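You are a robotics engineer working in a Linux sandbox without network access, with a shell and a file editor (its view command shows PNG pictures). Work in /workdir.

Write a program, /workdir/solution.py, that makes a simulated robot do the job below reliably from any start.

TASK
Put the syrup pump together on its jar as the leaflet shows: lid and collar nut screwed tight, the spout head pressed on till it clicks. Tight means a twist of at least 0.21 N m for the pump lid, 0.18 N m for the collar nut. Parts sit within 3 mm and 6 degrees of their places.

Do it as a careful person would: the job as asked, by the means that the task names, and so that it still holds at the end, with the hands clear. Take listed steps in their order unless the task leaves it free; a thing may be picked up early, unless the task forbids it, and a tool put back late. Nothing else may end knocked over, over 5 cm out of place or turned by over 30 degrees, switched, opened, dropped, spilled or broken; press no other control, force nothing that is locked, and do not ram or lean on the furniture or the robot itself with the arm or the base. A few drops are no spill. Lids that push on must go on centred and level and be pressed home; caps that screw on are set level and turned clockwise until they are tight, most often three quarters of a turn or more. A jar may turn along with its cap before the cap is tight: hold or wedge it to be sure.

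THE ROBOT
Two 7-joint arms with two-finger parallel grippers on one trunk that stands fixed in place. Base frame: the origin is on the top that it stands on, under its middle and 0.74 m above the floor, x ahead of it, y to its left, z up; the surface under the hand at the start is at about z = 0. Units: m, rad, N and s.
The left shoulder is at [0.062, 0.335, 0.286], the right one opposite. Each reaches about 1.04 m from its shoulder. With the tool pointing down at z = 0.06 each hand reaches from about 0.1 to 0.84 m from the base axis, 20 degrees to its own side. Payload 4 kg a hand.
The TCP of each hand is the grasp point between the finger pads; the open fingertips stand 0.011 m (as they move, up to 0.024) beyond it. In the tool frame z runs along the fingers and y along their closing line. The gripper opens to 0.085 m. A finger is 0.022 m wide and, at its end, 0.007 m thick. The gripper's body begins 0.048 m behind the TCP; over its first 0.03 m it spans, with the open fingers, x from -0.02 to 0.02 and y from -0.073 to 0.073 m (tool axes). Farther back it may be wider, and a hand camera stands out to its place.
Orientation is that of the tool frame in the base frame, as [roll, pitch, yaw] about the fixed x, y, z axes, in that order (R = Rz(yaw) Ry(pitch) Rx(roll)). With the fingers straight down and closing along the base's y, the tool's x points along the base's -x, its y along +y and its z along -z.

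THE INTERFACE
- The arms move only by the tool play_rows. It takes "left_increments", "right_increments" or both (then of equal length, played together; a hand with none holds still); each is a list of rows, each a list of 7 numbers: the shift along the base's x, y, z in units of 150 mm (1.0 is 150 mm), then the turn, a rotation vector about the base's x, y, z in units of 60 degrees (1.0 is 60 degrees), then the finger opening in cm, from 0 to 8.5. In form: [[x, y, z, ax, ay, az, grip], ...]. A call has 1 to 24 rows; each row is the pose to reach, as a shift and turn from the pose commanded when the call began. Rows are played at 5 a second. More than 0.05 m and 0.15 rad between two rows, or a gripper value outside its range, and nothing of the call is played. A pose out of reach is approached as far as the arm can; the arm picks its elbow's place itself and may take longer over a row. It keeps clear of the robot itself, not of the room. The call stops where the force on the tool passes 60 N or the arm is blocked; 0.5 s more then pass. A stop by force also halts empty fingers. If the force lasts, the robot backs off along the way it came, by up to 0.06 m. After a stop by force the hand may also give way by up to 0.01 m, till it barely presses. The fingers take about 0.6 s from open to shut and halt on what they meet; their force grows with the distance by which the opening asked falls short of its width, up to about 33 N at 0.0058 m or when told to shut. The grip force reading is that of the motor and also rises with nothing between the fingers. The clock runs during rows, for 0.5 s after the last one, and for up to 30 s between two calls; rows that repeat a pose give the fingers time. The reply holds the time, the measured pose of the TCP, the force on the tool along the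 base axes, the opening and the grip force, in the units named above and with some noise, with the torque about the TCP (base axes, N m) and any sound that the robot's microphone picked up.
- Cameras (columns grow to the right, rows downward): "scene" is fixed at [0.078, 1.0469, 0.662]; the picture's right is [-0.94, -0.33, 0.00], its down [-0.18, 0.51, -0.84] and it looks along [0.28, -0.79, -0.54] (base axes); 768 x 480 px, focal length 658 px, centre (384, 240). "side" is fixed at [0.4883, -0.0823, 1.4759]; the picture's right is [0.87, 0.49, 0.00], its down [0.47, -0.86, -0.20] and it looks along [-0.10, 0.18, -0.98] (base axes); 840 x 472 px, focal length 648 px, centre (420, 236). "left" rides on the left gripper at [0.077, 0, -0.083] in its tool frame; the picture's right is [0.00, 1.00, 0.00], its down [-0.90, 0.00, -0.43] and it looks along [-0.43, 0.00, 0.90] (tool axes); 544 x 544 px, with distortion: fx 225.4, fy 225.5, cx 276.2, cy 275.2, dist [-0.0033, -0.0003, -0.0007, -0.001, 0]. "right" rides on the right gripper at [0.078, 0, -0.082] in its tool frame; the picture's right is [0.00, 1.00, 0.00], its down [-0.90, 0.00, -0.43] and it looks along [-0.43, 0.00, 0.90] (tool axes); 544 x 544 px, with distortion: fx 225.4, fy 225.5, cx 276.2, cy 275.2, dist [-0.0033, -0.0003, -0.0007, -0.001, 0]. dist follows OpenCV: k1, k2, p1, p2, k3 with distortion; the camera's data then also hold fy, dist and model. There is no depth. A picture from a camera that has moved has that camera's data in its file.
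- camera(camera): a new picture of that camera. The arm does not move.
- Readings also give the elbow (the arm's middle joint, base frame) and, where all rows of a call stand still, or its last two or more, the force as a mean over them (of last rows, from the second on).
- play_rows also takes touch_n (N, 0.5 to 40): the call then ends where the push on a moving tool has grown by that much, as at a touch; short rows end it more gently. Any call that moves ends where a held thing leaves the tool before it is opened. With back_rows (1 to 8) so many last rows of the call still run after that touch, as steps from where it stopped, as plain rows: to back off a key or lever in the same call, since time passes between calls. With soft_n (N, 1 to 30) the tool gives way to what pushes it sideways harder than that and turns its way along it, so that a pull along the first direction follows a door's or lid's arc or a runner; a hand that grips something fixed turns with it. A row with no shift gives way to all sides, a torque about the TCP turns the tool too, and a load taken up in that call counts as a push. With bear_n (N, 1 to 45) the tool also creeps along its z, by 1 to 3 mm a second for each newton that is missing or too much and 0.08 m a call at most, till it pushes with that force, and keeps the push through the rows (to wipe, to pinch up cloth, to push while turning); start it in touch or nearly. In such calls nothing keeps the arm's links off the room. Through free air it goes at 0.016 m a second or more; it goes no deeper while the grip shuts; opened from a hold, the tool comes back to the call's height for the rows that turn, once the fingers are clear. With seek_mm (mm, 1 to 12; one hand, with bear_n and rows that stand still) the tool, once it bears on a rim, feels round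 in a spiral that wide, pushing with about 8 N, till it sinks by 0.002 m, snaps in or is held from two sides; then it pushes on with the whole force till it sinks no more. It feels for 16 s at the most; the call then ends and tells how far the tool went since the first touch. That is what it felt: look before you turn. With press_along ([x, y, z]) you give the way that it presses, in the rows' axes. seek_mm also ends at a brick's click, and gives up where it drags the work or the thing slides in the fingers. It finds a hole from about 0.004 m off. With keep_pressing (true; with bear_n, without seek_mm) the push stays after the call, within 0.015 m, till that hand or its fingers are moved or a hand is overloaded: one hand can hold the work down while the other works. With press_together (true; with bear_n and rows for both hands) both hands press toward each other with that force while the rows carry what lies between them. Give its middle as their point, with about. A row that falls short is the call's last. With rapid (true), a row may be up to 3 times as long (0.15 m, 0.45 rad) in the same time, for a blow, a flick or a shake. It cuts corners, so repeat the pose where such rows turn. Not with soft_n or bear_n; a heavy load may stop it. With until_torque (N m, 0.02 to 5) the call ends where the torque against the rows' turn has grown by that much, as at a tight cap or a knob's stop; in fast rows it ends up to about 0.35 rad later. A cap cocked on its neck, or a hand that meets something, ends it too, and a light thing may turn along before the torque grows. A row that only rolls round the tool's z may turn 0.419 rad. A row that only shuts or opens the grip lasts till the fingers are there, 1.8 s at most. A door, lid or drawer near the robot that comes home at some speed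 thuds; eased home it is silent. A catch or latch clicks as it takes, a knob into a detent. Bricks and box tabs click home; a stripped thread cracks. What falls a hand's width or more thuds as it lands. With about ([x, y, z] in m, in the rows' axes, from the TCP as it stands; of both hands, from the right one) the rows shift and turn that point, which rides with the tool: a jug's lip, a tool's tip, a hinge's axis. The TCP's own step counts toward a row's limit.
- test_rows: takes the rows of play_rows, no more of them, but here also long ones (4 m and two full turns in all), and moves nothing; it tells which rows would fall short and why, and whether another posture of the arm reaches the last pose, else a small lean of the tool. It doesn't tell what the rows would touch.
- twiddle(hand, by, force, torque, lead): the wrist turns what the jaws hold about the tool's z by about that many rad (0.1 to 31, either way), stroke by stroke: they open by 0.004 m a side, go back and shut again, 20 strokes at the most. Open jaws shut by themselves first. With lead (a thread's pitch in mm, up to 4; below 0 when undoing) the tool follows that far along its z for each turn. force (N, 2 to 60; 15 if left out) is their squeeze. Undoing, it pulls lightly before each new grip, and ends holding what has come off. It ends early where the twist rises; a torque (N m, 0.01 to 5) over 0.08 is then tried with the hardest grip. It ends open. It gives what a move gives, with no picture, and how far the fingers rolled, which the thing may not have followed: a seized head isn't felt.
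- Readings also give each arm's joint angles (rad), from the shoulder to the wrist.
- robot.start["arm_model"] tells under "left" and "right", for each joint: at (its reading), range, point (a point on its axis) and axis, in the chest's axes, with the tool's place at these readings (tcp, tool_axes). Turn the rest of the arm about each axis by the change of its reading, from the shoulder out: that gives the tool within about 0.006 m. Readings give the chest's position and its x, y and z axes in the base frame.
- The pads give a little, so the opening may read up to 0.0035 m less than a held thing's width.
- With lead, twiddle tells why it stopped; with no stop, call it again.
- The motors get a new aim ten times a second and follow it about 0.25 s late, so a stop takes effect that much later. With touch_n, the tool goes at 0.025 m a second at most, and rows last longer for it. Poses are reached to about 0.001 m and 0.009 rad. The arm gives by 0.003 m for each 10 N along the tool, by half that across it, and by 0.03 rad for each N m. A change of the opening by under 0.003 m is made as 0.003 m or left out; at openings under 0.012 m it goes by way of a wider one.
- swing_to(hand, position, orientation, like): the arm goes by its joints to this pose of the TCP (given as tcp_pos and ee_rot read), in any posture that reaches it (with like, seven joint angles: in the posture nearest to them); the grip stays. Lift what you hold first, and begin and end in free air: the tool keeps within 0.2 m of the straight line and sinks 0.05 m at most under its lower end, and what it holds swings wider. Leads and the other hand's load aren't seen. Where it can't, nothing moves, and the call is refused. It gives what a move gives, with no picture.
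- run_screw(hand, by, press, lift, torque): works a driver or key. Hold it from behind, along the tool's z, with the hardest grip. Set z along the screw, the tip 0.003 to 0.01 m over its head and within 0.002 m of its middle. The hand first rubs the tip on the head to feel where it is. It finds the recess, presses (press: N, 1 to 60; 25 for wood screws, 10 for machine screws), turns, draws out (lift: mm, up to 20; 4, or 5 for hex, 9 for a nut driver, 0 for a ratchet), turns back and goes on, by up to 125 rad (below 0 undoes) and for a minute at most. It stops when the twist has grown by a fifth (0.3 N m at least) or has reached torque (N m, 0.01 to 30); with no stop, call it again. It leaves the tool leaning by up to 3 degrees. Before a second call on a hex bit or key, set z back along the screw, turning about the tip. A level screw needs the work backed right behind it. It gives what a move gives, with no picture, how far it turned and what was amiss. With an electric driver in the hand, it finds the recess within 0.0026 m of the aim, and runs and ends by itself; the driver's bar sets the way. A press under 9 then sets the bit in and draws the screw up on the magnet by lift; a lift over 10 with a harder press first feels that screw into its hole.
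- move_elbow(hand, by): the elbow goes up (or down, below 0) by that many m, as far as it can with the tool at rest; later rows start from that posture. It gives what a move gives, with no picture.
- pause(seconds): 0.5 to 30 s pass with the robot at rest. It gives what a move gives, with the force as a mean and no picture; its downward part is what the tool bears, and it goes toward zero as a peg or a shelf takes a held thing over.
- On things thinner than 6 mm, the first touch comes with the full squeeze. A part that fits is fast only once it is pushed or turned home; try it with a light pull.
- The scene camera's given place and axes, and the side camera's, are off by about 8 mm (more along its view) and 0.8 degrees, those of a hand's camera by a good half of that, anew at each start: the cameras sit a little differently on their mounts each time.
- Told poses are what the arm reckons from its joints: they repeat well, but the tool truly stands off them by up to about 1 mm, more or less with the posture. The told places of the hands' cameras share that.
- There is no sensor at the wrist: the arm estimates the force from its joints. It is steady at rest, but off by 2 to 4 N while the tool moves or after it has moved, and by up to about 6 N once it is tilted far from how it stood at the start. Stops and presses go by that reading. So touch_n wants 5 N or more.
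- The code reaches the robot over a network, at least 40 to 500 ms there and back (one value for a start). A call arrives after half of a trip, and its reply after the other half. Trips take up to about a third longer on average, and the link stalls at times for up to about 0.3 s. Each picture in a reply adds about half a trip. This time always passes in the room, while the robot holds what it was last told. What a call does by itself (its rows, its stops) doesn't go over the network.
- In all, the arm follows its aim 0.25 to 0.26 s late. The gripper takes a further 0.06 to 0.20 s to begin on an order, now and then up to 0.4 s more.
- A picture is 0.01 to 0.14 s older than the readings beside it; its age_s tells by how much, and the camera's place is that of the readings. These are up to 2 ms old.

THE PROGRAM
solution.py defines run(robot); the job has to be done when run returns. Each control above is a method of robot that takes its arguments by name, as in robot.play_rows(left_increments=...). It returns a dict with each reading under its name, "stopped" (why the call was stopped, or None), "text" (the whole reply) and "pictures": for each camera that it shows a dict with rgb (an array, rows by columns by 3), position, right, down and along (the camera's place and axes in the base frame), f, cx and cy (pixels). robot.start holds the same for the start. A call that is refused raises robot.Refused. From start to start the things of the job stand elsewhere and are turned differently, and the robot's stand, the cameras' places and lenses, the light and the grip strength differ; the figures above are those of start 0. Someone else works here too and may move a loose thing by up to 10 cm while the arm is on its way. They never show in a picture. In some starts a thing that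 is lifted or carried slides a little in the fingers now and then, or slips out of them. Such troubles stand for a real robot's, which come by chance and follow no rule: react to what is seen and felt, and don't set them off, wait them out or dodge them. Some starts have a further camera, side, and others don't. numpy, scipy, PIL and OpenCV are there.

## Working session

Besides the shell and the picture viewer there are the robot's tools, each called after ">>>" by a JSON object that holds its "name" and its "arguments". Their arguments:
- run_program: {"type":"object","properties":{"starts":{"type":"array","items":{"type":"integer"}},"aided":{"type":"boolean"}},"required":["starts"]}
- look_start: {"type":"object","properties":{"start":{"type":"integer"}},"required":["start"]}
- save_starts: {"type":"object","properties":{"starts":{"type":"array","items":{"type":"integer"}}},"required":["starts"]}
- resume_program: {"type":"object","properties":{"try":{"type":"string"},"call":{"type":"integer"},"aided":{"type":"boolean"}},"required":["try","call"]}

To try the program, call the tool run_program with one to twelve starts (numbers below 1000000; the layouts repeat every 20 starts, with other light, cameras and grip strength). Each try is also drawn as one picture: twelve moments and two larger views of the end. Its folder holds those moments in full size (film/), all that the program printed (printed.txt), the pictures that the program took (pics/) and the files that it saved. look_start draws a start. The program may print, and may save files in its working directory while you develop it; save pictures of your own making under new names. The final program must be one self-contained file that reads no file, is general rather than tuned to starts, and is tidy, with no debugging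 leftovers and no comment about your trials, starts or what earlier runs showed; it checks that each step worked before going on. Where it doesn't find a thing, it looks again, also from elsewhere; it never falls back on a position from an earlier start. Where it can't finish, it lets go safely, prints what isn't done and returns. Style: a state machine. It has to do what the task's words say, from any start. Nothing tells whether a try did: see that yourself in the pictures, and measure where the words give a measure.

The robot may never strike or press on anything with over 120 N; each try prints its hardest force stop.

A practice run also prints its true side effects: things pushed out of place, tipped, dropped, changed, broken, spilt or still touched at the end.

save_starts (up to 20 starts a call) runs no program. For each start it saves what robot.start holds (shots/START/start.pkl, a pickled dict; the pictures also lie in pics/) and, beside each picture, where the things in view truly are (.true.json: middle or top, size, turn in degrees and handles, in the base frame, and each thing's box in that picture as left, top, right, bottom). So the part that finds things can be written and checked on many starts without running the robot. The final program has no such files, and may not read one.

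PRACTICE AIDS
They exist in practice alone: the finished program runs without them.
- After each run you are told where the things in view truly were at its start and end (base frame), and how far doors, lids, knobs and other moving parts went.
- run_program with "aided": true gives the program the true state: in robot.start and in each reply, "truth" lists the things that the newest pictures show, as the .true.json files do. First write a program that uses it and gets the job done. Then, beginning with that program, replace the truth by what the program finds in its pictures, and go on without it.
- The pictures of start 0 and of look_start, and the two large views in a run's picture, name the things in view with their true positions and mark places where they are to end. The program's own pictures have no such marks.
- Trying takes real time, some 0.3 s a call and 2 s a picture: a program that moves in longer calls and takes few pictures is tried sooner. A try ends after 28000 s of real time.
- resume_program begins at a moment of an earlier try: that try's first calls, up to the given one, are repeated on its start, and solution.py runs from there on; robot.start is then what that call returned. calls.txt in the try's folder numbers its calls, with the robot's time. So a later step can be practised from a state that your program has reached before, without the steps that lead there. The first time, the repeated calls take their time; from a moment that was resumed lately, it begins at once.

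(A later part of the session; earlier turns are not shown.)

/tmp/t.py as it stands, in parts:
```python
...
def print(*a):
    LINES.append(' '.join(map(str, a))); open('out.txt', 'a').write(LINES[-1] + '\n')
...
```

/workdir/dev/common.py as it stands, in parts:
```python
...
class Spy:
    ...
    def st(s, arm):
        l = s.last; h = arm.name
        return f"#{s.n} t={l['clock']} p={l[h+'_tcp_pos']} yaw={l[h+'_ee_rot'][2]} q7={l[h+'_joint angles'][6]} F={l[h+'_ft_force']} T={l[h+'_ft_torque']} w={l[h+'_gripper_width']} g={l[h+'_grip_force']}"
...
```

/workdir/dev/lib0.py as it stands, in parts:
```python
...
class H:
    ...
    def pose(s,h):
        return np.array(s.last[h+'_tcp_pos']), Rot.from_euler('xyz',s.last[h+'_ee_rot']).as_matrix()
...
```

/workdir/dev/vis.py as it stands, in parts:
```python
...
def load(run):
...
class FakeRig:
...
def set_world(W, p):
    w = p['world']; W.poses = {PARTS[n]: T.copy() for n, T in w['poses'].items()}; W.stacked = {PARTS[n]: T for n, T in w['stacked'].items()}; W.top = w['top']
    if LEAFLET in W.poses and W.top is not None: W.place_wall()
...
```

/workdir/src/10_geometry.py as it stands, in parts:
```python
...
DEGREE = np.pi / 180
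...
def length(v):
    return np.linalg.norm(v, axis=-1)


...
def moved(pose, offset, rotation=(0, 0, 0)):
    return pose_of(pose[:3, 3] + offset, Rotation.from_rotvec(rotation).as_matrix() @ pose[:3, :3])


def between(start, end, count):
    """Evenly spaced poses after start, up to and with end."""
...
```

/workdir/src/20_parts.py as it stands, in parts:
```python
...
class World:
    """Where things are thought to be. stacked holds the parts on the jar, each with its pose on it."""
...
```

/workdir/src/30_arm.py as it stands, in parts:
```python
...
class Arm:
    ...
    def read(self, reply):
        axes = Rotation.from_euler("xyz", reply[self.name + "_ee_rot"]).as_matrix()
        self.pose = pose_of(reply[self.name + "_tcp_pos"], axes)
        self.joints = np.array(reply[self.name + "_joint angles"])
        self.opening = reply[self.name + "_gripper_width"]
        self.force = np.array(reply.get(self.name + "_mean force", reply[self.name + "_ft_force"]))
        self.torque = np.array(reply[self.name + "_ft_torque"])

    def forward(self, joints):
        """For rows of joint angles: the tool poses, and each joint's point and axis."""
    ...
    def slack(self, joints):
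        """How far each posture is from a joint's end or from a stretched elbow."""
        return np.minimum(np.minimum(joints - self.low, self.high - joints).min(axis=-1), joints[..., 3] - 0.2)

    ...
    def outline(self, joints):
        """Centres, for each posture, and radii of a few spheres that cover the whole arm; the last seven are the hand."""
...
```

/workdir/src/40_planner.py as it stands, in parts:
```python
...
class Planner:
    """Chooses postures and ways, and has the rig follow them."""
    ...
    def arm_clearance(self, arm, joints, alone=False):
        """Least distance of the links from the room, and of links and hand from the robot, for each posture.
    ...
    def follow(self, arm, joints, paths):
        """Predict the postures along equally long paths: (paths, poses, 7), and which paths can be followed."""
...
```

```bash
cd /workdir; cat > /tmp/w.py <<'E'
exec(open('/workdir/dev/vis.py').read())
run='012_start63'; L=pickle.load(open(f'/workdir/runs/{run}/log.pkl','rb')); rig=FakeRig(run); W=World(rig.arms); pl=Planner(rig,W); rig.other=lambda a: rig.arms[a is rig.arms[0]]
last=None
for e in L:
    if 'world' in e: set_world(W,e)
    if e['call'] in ('note','camera'): continue
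    r=e['reply']
    if 555<=e['n']<=572 or 660<=e['n']<=670:
        for a in rig.arms: a.read(r)
        a=rig.arms[1]; c,rad=a.outline(a.joints[None])
        print(e['n'],e['call'],e['tag'],[k for k in e['args']],len(list(e['args'].values())[0]) if e['call']=='play_rows' else '', 'tcp',a.pose[:3,3],'elbow',r['right_elbow'],'q',a.joints,'clear',pl.arm_clearance(a,a.joints[None])*1000, 'minY',(c[0,:,1]-rad).min().round(3), W.walls)
print([ (t['name'],t['centre'],t['size']) for t in L[0]['reply']['truth']])
E
python3 /tmp/w.py | cut -c1-330
```

```text
555 play_rows check pump barrel ['left_increments'] 1 tcp [-0.   -0.09  0.45] elbow [0.0629, -0.389, 0.702] q [ 1.52 -0.14 -0.24  1.52 -0.03  1.76  0.06] clear [21.23] minY -0.459 [(array([-0., -1., -0.]), np.float64(0.4800000000000227))]
557 play_rows check pump barrel ['left_increments'] 4 tcp [-0.   -0.09  0.45] elbow [0.0629, -0.389, 0.702] q [ 1.52 -0.14 -0.24  1.52 -0.03  1.76  0.06] clear [21.23] minY -0.459 [(array([-0., -1., -0.]), np.float64(0.4800000000000227))]
558 play_rows check pump barrel ['left_increments'] 1 tcp [-0.   -0.09  0.45] elbow [0.0629, -0.389, 0.702] q [ 1.52 -0.14 -0.24  1.52 -0.03  1.76  0.06] clear [21.23] minY -0.459 [(array([-0., -1., -0.]), np.float64(0.4800000000000227))]
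560 play_rows check pump barrel ['left_increments'] 23 tcp [-0.   -0.09  0.45] elbow [0.0629, -0.389, 0.702] q [ 1.52 -0.14 -0.24  1.52 -0.03  1.76  0.06] clear [21.23] minY -0.459 [(array([-0., -1., -0.]), np.float64(0.4800000000000227))]
561 play_rows check pump barrel ['left_increments'] 1 tcp [-0.   -0.09  0.45] elbow [0.0629, -0.389, 0.702] q [ 1.52 -0.14 -0.24  1.52 -0.03  1.76  0.06] clear [21.23] minY -0.459 [(array([-0., -1., -0.]), np.float64(0.4800000000000227))]
563 play_rows check pump barrel ['left_increments'] 2 tcp [-0.   -0.09  0.45] elbow [0.0629, -0.389, 0.702] q [ 1.52 -0.14 -0.24  1.52 -0.03  1.76  0.06] clear [20.39] minY -0.46 [(array([-0., -1., -0.]), np.float64(0.4800000000000227))]
564 play_rows check pump barrel ['left_increments'] 1 tcp [-0.   -0.09  0.45] elbow [0.0629, -0.389, 0.702] q [ 1.52 -0.14 -0.24  1.52 -0.03  1.76  0.06] clear [21.23] minY -0.459 [(array([-0., -1., -0.]), np.float64(0.4800000000000227))]
566 play_rows survey pump barrel ['left_increments'] 14 tcp [-0.   -0.09  0.45] elbow [0.0629, -0.389, 0.702] q [ 1.52 -0.14 -0.24  1.52 -0.03  1.76  0.06] clear [20.39] minY -0.46 [(array([-0., -1., -0.]), np.float64(0.4800000000000227))]
567 play_rows survey pump barrel ['right_increments'] 10 tcp [ 0.33 -0.18  0.37] elbow [0.161, -0.4329, 0.681] q [ 2.28 -0.36  1.33  1.69  0.37  1.57  2.02] clear [-22.38] minY -0.502 [(array([-0., -1., -0.]), np.float64(0.4800000000000227))]
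568 play_rows survey pump barrel ['right_increments'] 1 tcp [ 0.33 -0.18  0.37] elbow [0.1619, -0.433, 0.681] q [ 2.28 -0.36  1.33  1.69  0.37  1.57  2.02] clear [-22.78] minY -0.503 [(array([-0., -1., -0.]), np.float64(0.4800000000000227))]
569 swing_to survey pump barrel ['hand', 'position', 'like', 'orientation']  tcp [ 0.36 -0.22  0.36] elbow [0.0689, -0.331, 0.7069] q [ 1.44 -0.01  1.09  1.7   0.01  1.45  2.79] clear [70.] minY -0.403 [(array([-0., -1., -0.]), np.float64(0.4800000000000227))]
570 play_rows survey pump barrel ['right_increments'] 1 tcp [ 0.36 -0.22  0.36] elbow [0.069, -0.332, 0.7071] q [ 1.44 -0.02  1.09  1.7   0.02  1.45  2.8 ] clear [70.] minY -0.403 [(array([-0., -1., -0.]), np.float64(0.4800000000000227))]
571 play_rows survey pump barrel ['right_increments'] 1 tcp [ 0.36 -0.22  0.36] elbow [0.069, -0.332, 0.7071] q [ 1.44 -0.02  1.09  1.7   0.02  1.45  2.8 ] clear [70.] minY -0.403 [(array([-0., -1., -0.]), np.float64(0.4800000000000227))]
660 play_rows check pump barrel ['left_increments'] 23 tcp [-0.   -0.09  0.45] elbow [0.0511, -0.3921, 0.7021] q [ 1.33 -0.14 -0.39  1.52 -0.05  1.76  0.1 ] clear [17.98] minY -0.462 [(array([-0., -1., -0.]), np.float64(0.4800000000000227))]
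661 play_rows check pump barrel ['left_increments'] 1 tcp [-0.   -0.09  0.45] elbow [0.0511, -0.3921, 0.7021] q [ 1.33 -0.14 -0.39  1.52 -0.05  1.76  0.1 ] clear [17.98] minY -0.462 [(array([-0., -1., -0.]), np.float64(0.4800000000000227))]
663 play_rows check pump barrel ['left_increments'] 2 tcp [-0.   -0.09  0.45] elbow [0.0511, -0.3921, 0.7021] q [ 1.33 -0.14 -0.39  1.52 -0.05  1.76  0.1 ] clear [17.98] minY -0.462 [(array([-0., -1., -0.]), np.float64(0.4800000000000227))]
664 play_rows check pump barrel ['left_increments'] 1 tcp [-0.   -0.09  0.45] elbow [0.0511, -0.3921, 0.7021] q [ 1.33 -0.14 -0.39  1.52 -0.05  1.76  0.1 ] clear [18.79] minY -0.461 [(array([-0., -1., -0.]), np.float64(0.4800000000000227))]
666 play_rows survey pump barrel ['left_increments'] 14 tcp [-0.   -0.09  0.45] elbow [0.0511, -0.3921, 0.7021] q [ 1.33 -0.14 -0.39  1.52 -0.05  1.76  0.1 ] clear [17.98] minY -0.462 [(array([-0., -1., -0.]), np.float64(0.4800000000000227))]
667 play_rows survey pump barrel ['right_increments'] 10 tcp [ 0.35 -0.2   0.36] elbow [0.1519, -0.4399, 0.6821] q [ 2.19 -0.36  1.35  1.7   0.37  1.55  2.22] clear [-29.86] minY -0.51 [(array([-0., -1., -0.]), np.float64(0.4800000000000227))]
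668 play_rows survey pump barrel ['right_increments'] 1 tcp [ 0.35 -0.2   0.36] elbow [0.1519, -0.4399, 0.6821] q [ 2.19 -0.36  1.35  1.7   0.37  1.55  2.22] clear [-30.05] minY -0.51 [(array([-0., -1., -0.]), np.float64(0.4800000000000227))]
669 swing_to survey pump barrel ['hand', 'position', 'like', 'orientation']  tcp [ 0.36 -0.22  0.36] elbow [0.0691, -0.3339, 0.7072] q [ 1.5  -0.02  1.15  1.7   0.02  1.45  2.79] clear [70.] minY -0.404 [(array([-0., -1., -0.]), np.float64(0.4800000000000227))]
670 play_rows survey pump barrel ['right_increments'] 1 tcp [ 0.36 -0.22  0.36] elbow [0.069, -0.3351, 0.7069] q [ 1.5  -0.02  1.15  1.7   0.02  1.45  2.79] clear [70.] minY -0.405 [(array([-0., -1., -0.]), np.float64(0.4800000000000227))]
[('syrup jar', [0.49, -0.107, 0.058], [0.132, 0.132, 0.115]), ('pump barrel', [0.174, -0.17, 0.014], [0.036, 0.036, 0.139]), ('pump spring', [0.48, 0.006, 0.023], [0.021, 0.021, 0.045]), ('pump plunger', [0.171, -0.016, 0.054], [0.021, 0.021, 0.092]), ('guide bush', [0.472, 0.126, 0.013], [0.034, 0.034, 0.025]), ('portion ring',
```

```bash
cd /workdir; ls runs/012_start63 runs/012_start63/film; grep -n "top \[" runs/012_start63/out.txt | head -2; grep -n "top \[" runs/011_start63/out.txt runs/012_start6[04]/out.txt -m1
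```

```text
runs/012_start63:
calls.txt
film
film.png
log.pkl
out.txt
pics
printed.txt
solution.py

runs/012_start63/film:
00_0s.png
01_37s.png
02_94s.png
03_145s.png
04_244s.png
05_342s.png
06_530s.png
07_737s.png
08_912s.png
09_1067s.png
10_1321s.png
11_1494s.png
3:      top [-14. -48. 111.  40.] walls [(array([-0., -1.,  0.]), np.float64(0.4800000000000227))]
30:      top [-14. -48. 111.  40.] walls [(array([-0., -1., -0.]), np.float64(0.4800000000000227))]
runs/011_start63/out.txt:2:      top [-15. -49. 110.  39.] walls [(array([-0., -1.,  0.]), np.float64(0.48999999999999955))]
runs/012_start60/out.txt:3:      top [-10. -44.  78.  81.] walls [(array([ 1., -0.,  0.]), np.float64(0.7800000000000007))]
runs/012_start64/out.txt:3:      top [-15. -59.  73.  66.] walls [(array([ 1.,  0., -0.]), np.float64(0.7300000000000006))]
```

```bash
cd /workdir; cat > dev/t_ik.py <<'E'
exec(open('/workdir/dev/vis.py').read())
np.set_printoptions(precision=2)
for run in sys.argv[1:]:
    L=pickle.load(open(f'/workdir/runs/{run}/log.pkl','rb')); rig=FakeRig(run); W=World(rig.arms); pl=Planner(rig,W); n=0
    for e in L:
        if e['call'] in ('note','camera'): continue
        r=e['reply']
        if e['call']=='play_rows':
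            h=[k for k in e['args'] if 'incr' in k][0]; a=rig.arms[h[0]=='r']; rows=np.array(e['args'][h]); q0=a.joints.copy()
            if len(rows)>3 and 'bear_n' not in e['args'] and 'touch_n' not in e['args']:
                T0=a.forward(q0[None])[0][0]
                path=[T0]+[moved(T0,x[:3]*.15,x[3:6]*60*DEGREE) for x in rows]
                fine=np.concatenate([between(s,t,2) for s,t in zip(path,path[1:])])
                track=pl.follow(a,q0[None],fine[None])[0][0]; a.read(r); n+=1
                el=a.forward(np.array([track[-1],a.joints]))[1][:,3]
                if length(el[0]-el[1])>0.012: print(run,e['n'],a.name,len(rows),'elbow err',(el[1]-el[0])*1000,'q0',q0,'pred',track[-1],'true',a.joints,'min|q2|',np.abs(track[:,1]).min().round(2),'min|q6|',np.abs(track[:,5]).min().round(2), (r['stopped'] or '')[:20])
        for a in rig.arms: a.read(r)
    print(run,n)
E
python3 dev/t_ik.py 012_start63 012_start60 012_start64 011_start63 011_start60 | cut -c1-290
```

```text
012_start63 36 right 23 elbow err [ 249.01  -39.9  -155.2 ] q0 [ 0.    1.07 -0.77  1.24  0.93  0.9  -0.66] pred [ 0.4   0.22 -0.35  2.12  0.35  0.61 -0.74] true [-0.01  0.93 -0.87  1.08  0.8   1.16 -0.52] min|q2| 0.22 min|q6| 0.0 stopped in row 4 (ri
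012_start63 104 right 13 elbow err [ 63.19 -79.92 -57.22] q0 [ 0.73  0.59  0.39  1.64 -0.26  0.96 -2.81] pred [ 0.17  0.64 -0.5   1.6   0.34  0.99  0.03] true [-0.12  0.85 -1.07  1.61  0.8   1.17 -0.33] min|q2| 0.57 min|q6| 0.95 
012_start63 109 right 13 elbow err [ 28.34 -31.68 -42.15] q0 [ 0.34  0.59 -0.22  1.62  0.15  0.94 -2.73] pred [-0.11  0.85 -1.07  1.6   0.79  1.18  0.1 ] true [-0.19  0.98 -1.3   1.62  0.98  1.3  -0.05] min|q2| 0.59 min|q6| 0.94 
012_start63 521 right 10 elbow err [ 24.79 -50.97  -4.52] q0 [ 0.41 -0.31 -0.92  1.51 -0.25  1.81  0.46] pred [ 0.36  0.02  0.02  1.67 -0.    1.45  2.8 ] true [ 1.98 -0.16  1.47  1.7   0.16  1.47  2.62] min|q2| 0.01 min|q6| 1.45 
012_start63 567 right 10 elbow err [  93.75 -101.53  -25.23] q0 [ 1.52 -0.14 -0.24  1.52 -0.03  1.76  0.06] pred [ 0.94  0.    0.6   1.69 -0.    1.45  2.8 ] true [ 2.28 -0.36  1.33  1.69  0.37  1.57  2.02] min|q2| 0.0 min|q6| 1.45 stopped in row 10 (r
012_start63 618 right 10 elbow err [ 78.7  -99.17 -21.05] q0 [ 1.38 -0.14 -0.36  1.52 -0.05  1.76  0.1 ] pred [ 0.8   0.01  0.47  1.68 -0.01  1.45  2.81] true [ 2.21 -0.33  1.36  1.69  0.34  1.54  2.17] min|q2| 0.0 min|q6| 1.45 stopped in row 10 (r
012_start63 667 right 10 elbow err [  84.17 -108.89  -24.91] q0 [ 1.33 -0.14 -0.39  1.52 -0.05  1.76  0.1 ] pred [ 0.76  0.01  0.43  1.68 -0.    1.45  2.8 ] true [ 2.19 -0.36  1.35  1.7   0.37  1.55  2.22] min|q2| 0.0 min|q6| 1.45 stopped in row 10 (r
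012_start63 213
012_start60 64 left 13 elbow err [ -56.66 -130.79  -29.61] q0 [-0.11  0.63 -0.93  1.85  0.62  0.98  2.78] pred [ 0.47  0.44 -0.04  1.87  0.02  0.83 -0.  ] true [ 1.13  0.57  0.93  1.91 -0.57  0.94  0.58] min|q2| 0.44 min|q6| 0.83 
012_start60 173 right 10 elbow err [-7.63 11.02  1.93] q0 [ 0.54  1.02 -0.87  0.83  0.71  1.52  2.  ] pred [-0.86  0.17 -1.38  1.64  0.17  1.47  2.6 ] true [-0.83  0.14 -1.32  1.65  0.13  1.46  2.64] min|q2| 0.17 min|q6| 1.47 
012_start60 219 right 12 elbow err [-46.45  39.73  24.52] q0 [ 0.48  1.11 -1.17  0.83  0.97  1.61  1.91] pred [-0.83  0.48 -1.75  1.64  0.47  1.59  2.21] true [-0.89  0.33 -1.62  1.65  0.33  1.51  2.39] min|q2| 0.43 min|q6| 1.59 
012_start60 265 right 12 elbow err [-130.68  145.36   58.26] q0 [ 0.48  1.13 -1.21  0.82  1.01  1.63  1.89] pred [-0.79  0.55 -1.81  1.65  0.53  1.63  2.11] true [-0.53  0.05 -0.92  1.66  0.04  1.45  2.75] min|q2| 0.49 min|q6| 1.63 
012_start60 311 right 12 elbow err [-53.51  45.21  28.91] q0 [ 0.48  1.11 -1.18  0.83  0.98  1.62  1.9 ] pred [-0.81  0.5  -1.77  1.64  0.49  1.6   2.17] true [-0.88  0.33 -1.6   1.64  0.33  1.51  2.4 ] min|q2| 0.45 min|q6| 1.6 
012_start60 357 right 12 elbow err [-33.41  22.83  18.69] q0 [ 0.48  1.12 -1.19  0.83  0.99  1.62  1.9 ] pred [-0.81  0.52 -1.78  1.64  0.5   1.61  2.16] true [-0.86  0.41 -1.69  1.65  0.41  1.54  2.29] min|q2| 0.46 min|q6| 1.61 
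012_start60 403 right 12 elbow err [-122.64  139.73   54.58] q0 [ 0.48  1.12 -1.2   0.82  1.    1.63  1.9 ] pred [-0.79  0.53 -1.79  1.64  0.52  1.62  2.14] true [-0.55  0.06 -0.95  1.65  0.05  1.45  2.74] min|q2| 0.48 min|q6| 1.62 
012_start60 449 right 12 elbow err [-45.6   34.55  23.2 ] q0 [ 0.49  1.11 -1.17  0.81  0.97  1.62  1.91] pred [-0.81  0.48 -1.74  1.64  0.48  1.59  2.2 ] true [-0.89  0.34 -1.62  1.65  0.34  1.51  2.38] min|q2| 0.44 min|q6| 1.59 
012_start60 495 right 12 elbow err [-127.3   142.33   57.52] q0 [ 0.48  1.13 -1.21  0.82  1.01  1.63  1.89] pred [-0.78  0.55 -1.8   1.64  0.53  1.63  2.12] true [-0.53  0.06 -0.93  1.65  0.06  1.45  2.73] min|q2| 0.49 min|q6| 1.63 
012_start60 170
012_start64 65 right 13 elbow err [106.83  -7.37 -52.49] q0 [ 1.29  0.3   0.08  2.1  -0.04  0.75 -2.74] pred [ 0.66  0.4  -0.74  2.08  0.38  0.79  0.18] true [ 0.38  0.66 -1.25  2.08  0.77  0.98 -0.23] min|q2| 0.3 min|q6| 0.74 
012_start64 70 right 13 elbow err [13.36  3.44 -9.54] q0 [ 1.    0.33 -0.28  2.1   0.14  0.73 -2.79] pred [ 0.41  0.6  -1.18  2.08  0.7   0.94 -0.03] true [ 0.4   0.64 -1.22  2.08  0.75  0.96 -0.08] min|q2| 0.32 min|q6| 0.74 
012_start64 75 right 9 elbow err [ 68.36  -1.91 -32.36] q0 [ 1.04  0.33 -0.22  2.1   0.11  0.72 -2.76] pred [ 0.62  0.43 -0.79  2.09  0.43  0.79 -0.89] true [ 0.45  0.59 -1.12  2.07  0.68  0.92 -1.16] min|q2| 0.32 min|q6| 0.73 
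012_start64 149 right 7 elbow err [  4.82 -12.44  -0.55] q0 [ 0.45  0.28 -0.7   2.03  0.23  0.9   1.36] pred [-0.23  0.04 -0.6   1.66  0.02  1.45  2.78] true [-0.62  0.07 -1.03  1.65  0.06  1.45  2.73] min|q2| 0.04 min|q6| 0.93 
012_start64 240 right 10 elbow err [15.75 -1.59 -4.86] q0 [-0.58  0.85 -1.27  2.03  0.67  1.03  1.53] pred [-0.64  0.35 -2.05  2.1   0.07  1.12  1.18] true [-0.58  0.39 -2.04  2.1   0.11  1.12  1.12] min|q2| 0.34 min|q6| 1.09 
012_start64 314 right 13 elbow err [135.04   5.66 -70.23] q0 [ 1.15  0.24 -0.11  2.04  0.03  0.87 -2.81] pred [ 0.6   0.35 -0.82  2.02  0.32  0.9   0.23] true [ 0.34  0.69 -1.43  2.01  0.77  1.15 -0.27] min|q2| 0.24 min|q6| 0.87 
012_start64 319 right 13 elbow err [ 36.58  15.28 -33.02] q0 [ 0.84  0.29 -0.51  2.03  0.19  0.88 -2.7 ] pred [ 0.33  0.65 -1.39  2.02  0.73  1.11  0.07] true [ 0.34  0.77 -1.49  2.    0.83  1.22 -0.05] min|q2| 0.28 min|q6| 0.87 
012_start64 326 right 4 elbow err [ 33.65   0.57 -10.51] q0 [ 0.82  0.29 -0.53  2.05  0.2   0.86 -2.62] pred [ 0.68  0.33 -0.71  2.03  0.27  0.88 -1.94] true [ 0.56  0.4  -0.91  2.01  0.38  0.91 -2.07] min|q2| 0.29 min|q6| 0.86 
012_start64 337 right 24 elbow err [ 25.57 -14.29 -12.89] q0 [ 0.56  0.26 -0.84  1.95  0.21  1.01 -2.2 ] pred [-0.67  0.4  -1.63  1.68  0.41  1.49  1.45] true [-0.64  0.47 -1.69  1.68  0.47  1.53  1.36] min|q2| 0.18 min|q6| 1.08 
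012_start64 588 right 11 elbow err [ 12.24 -29.03  -1.55] q0 [ 0.89  0.17 -0.43  1.92  0.09  1.06  0.48] pred [ 0.27  0.02 -0.08  1.67 -0.    1.46  2.79] true [-0.75  0.1  -1.19  1.65  0.09  1.45  2.69] min|q2| 0.02 min|q6| 1.13 
012_start64 157
011_start63 42 right 24 elbow err [  2.43 -17.11   7.44] q0 [ 0.04  0.51 -0.69  1.87  0.65  0.71 -0.83] pred [ 1.03  0.54  1.05  1.94 -0.63  0.59 -2.06] true [ 0.97  0.5   0.96  1.94 -0.54  0.57 -2.14] min|q2| 0.38 min|q6| 0.0 
011_start63 140 right 4 elbow err [ -1.12 -18.34  -0.17] q0 [-0.27 -0.15 -0.41  1.52 -0.06  1.76  0.11] pred [-0.3  -0.1  -0.12  1.88 -0.02  1.36  0.97] true [ 0.11 -0.11  0.24  1.89  0.02  1.37  0.91] min|q2| 0.1 min|q6| 1.36 
011_start63 166 right 10 elbow err [  5.87 -10.67  -0.21] q0 [ 1.14 -0.02 -0.25  1.81 -0.01  1.36 -2.17] pred [ 0.64  0.07  0.13  1.33 -0.01  1.74  0.02] true [ 0.25  0.08 -0.3   1.32  0.02  1.74 -0.02] min|q2| 0.0 min|q6| 1.38 
011_start63 177 right 8 elbow err [  3.45 -18.72  -1.01] q0 [ 0.48  0.32 -0.35  1.42  0.1   1.42 -1.62] pred [-0.04  0.09 -0.34  1.31  0.03  1.75 -0.03] true [-0.43  0.12 -0.8   1.31  0.08  1.75 -0.09] min|q2| 0.09 min|q6| 1.45 
011_start63 81
011_start60 95 left 16 elbow err [-14.34   3.64   7.34] q0 [ 0.74  0.92 -0.21  1.19  0.03  0.88  0.7 ] pred [-0.35  0.58 -0.56  2.07  0.26  0.83  2.51] true [-0.38  0.55 -0.57  2.06  0.22  0.84  2.57] min|q2| 0.4 min|q6| 0.83 
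011_start60 157 right 14 elbow err [  3.25 -11.97   1.77] q0 [ 0.35  0.07  0.11  1.33 -0.01  1.75  0.02] pred [-0.04 -0.52 -0.23  2.11 -0.12  1.54 -1.72] true [ 0.02 -0.51 -0.22  2.11 -0.1   1.53 -1.77] min|q2| 0.0 min|q6| 1.54 
011_start60 161 left 10 elbow err [-35.93  -7.66   0.88] q0 [ 0.26  0.08 -0.3   1.32  0.03  1.74 -0.03] pred [ 0.84  0.12 -0.49  1.67  0.05  1.37 -2.12] true [ 1.75  0.08  0.52  1.71 -0.04  1.36 -2.01] min|q2| 0.09 min|q6| 1.37 
011_start60 164 left 24 elbow err [22.7   6.26 -8.22] q0 [ 1.74  0.08  0.52  1.71 -0.04  1.36 -2.  ] pred [ 1.73 -0.62  0.58  1.98  1.23  0.49  0.38] true [ 1.82 -0.65  0.58  1.98  1.32  0.57  0.32] min|q2| 0.0 min|q6| 0.19 
011_start60 165 left 13 elbow err [-40.95   5.86  11.81] q0 [ 1.82 -0.65  0.58  1.98  1.32  0.57  0.32] pred [ 2.08 -0.76  0.45  2.13  0.31  1.71  1.44] true [ 1.94 -0.72  0.44  2.13  0.29  1.67  1.57] min|q2| 0.67 min|q6| 0.61 
011_start60 208 left 10 elbow err [ 16.6  -97.32 -20.21] q0 [-0.67  0.07  0.43  1.34 -0.03  1.75  0.04] pred [ 0.14  0.29  0.2   1.45 -0.06  1.42 -2.3 ] true [ 0.72  0.41  1.1   1.47 -0.37  1.49 -1.98] min|q2| 0.08 min|q6| 1.42 
011_start60 80
```

```bash
cd /workdir; cat > dev/t_ik2.py <<'E'
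exec(open('/workdir/dev/vis.py').read())
out=[]
for run in sys.argv[1:]:
    L=pickle.load(open(f'/workdir/runs/{run}/log.pkl','rb')); rig=FakeRig(run); W=World(rig.arms); pl=Planner(rig,W); rig.other=lambda a: rig.arms[a is rig.arms[0]]; W.walls=[]; t=0
    for e in L:
        if e['call'] in ('note','camera'): continue
        r=e['reply']
        if e['call']=='play_rows':
            h=[k for k in e['args'] if 'incr' in k][0]; a=rig.arms[h[0]=='r']; rows=np.array(e['args'][h]); q0=a.joints.copy()
            if len(rows)>3 and 'bear_n' not in e['args'] and 'touch_n' not in e['args'] and 'left the' not in (r['stopped'] or ''):
                T0=a.forward(q0[None])[0][0]
                path=np.array([moved(T0,x[:3]*.15,x[3:6]*60*DEGREE) for x in rows])
                track=pl.follow(a,q0[None],path[None])[0][0]; room=pl.arm_clearance(a,track).min(); a.read(r)
                el=a.forward(np.array([track[-1],a.joints]))[1][:,3]; st=np.abs(np.diff(np.vstack([q0,track]),axis=0))
                out.append((run,e['n'],length(el[0]-el[1])*1000,st.max(),st.max(axis=0).argmax()+1,np.abs(track[:,1]).min(),room*1000,a.slack(track).min(),r['clock']-t-0.2*len(rows),q0,path,a.joints.copy(),a.name))
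        for a in rig.arms: a.read(r)
        t=r['clock']
pickle.dump(out,open('/tmp/ik.pkl','wb'))
A=np.array([o[2:9] for o in out])
for lo,hi in [(0,.1),(.1,.14),(.14,.17),(.17,.2),(.2,.23),(.23,.26),(.26,.3),(.3,9)]:
    m=(A[:,1]>=lo)&(A[:,1]<hi); print(lo,hi,m.sum(),np.percentile(A[m,0],[50,80,95,100]) if m.any() else '')
for o in sorted(out,key=lambda o:-o[2])[:32]: print(o[0],o[1],'err %.0f step %.2f joint %d q2 %.2f room %.0f slack %.2f extra t %.1f'%o[2:9])
E
python3 dev/t_ik2.py 012_start63 012_start60 012_start64 011_start63 011_start60 | cut -c1-290
```

```text
0 0.1 77 [2.11 3.41 5.44 8.27]
0.1 0.14 272 [1.56 3.09 4.91 9.97]
0.14 0.17 273 [ 1.3   2.61  5.4  12.46]
0.17 0.2 36 [ 2.42  4.59 21.06 41.53]
0.2 0.23 12 [ 8.1  17.61 36.1  36.8 ]
0.23 0.26 13 [ 57.12 110.74 130.14 145.32]
0.26 0.3 11 [139.88 186.24 194.27 196.5 ]
0.3 9 6 [24.94 53.7  56.56 57.51]
012_start60 265 err 196 step 0.29 joint 1 q2 0.48 room 63 slack 0.12 extra t 1.5
012_start60 495 err 192 step 0.29 joint 1 q2 0.48 room 63 slack 0.12 extra t 1.5
012_start60 403 err 186 step 0.29 joint 1 q2 0.47 room 63 slack 0.13 extra t 1.4
012_start64 314 err 153 step 0.26 joint 7 q2 0.24 room 70 slack 0.24 extra t 1.2
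012_start60 64 err 145 step 0.24 joint 7 q2 0.44 room 70 slack 0.26 extra t 0.9
012_start63 567 err 140 step 0.28 joint 7 q2 0.00 room 70 slack 0.25 extra t 2.2
012_start63 667 err 140 step 0.28 joint 7 q2 0.00 room 70 slack 0.25 extra t 1.6
012_start63 618 err 128 step 0.28 joint 7 q2 0.00 room 70 slack 0.25 extra t 2.2
012_start64 65 err 120 step 0.25 joint 7 q2 0.30 room 70 slack 0.31 extra t 0.9
012_start63 104 err 117 step 0.24 joint 7 q2 0.57 room 70 slack 0.25 extra t 1.2
011_start60 208 err 101 step 0.24 joint 7 q2 0.09 room 70 slack 0.33 extra t 1.8
012_start64 75 err 76 step 0.24 joint 7 q2 0.32 room 70 slack 0.30 extra t 0.8
012_start60 311 err 67 step 0.30 joint 1 q2 0.44 room 63 slack 0.14 extra t 1.7
012_start63 109 err 60 step 0.24 joint 7 q2 0.59 room 69 slack 0.33 extra t 1.8
012_start60 219 err 58 step 0.30 joint 1 q2 0.43 room 64 slack 0.16 extra t 1.7
012_start63 521 err 57 step 0.25 joint 7 q2 0.01 room 70 slack 0.26 extra t 1.5
012_start64 319 err 55 step 0.25 joint 7 q2 0.28 room 70 slack 0.36 extra t 1.0
012_start60 449 err 54 step 0.30 joint 1 q2 0.43 room 63 slack 0.15 extra t 1.8
011_start60 165 err 42 step 0.18 joint 7 q2 0.68 room 5 slack 0.33 extra t 1.4
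011_start60 161 err 37 step 0.21 joint 7 q2 0.10 room 70 slack 0.34 extra t 0.9
012_start60 357 err 36 step 0.30 joint 1 q2 0.45 room 63 slack 0.14 extra t 1.8
012_start64 326 err 36 step 0.23 joint 7 q2 0.29 room 70 slack 0.44 extra t 0.7
012_start64 337 err 35 step 0.17 joint 7 q2 0.18 room 70 slack 0.55 extra t 0.8
012_start64 588 err 31 step 0.24 joint 7 q2 0.02 room 70 slack 0.26 extra t 1.2
011_start60 164 err 27 step 0.29 joint 7 q2 0.00 room 70 slack 0.55 extra t 1.7
012_start64 240 err 25 step 0.33 joint 3 q2 0.34 room 70 slack 0.43 extra t 1.0
011_start63 42 err 25 step 0.36 joint 3 q2 0.38 room 70 slack 0.59 extra t 2.3
011_start63 177 err 19 step 0.23 joint 7 q2 0.09 room 70 slack 0.29 extra t 1.7
012_start64 70 err 19 step 0.24 joint 7 q2 0.32 room 70 slack 0.27 extra t 1.0
011_start63 140 err 18 step 0.25 joint 7 q2 0.10 room 70 slack 0.39 extra t 1.0
011_start60 95 err 17 step 0.19 joint 7 q2 0.40 room 68 slack 0.45 extra t 2.0
012_start60 173 err 14 step 0.32 joint 1 q2 0.17 room 66 slack 0.45 extra t 1.6
```

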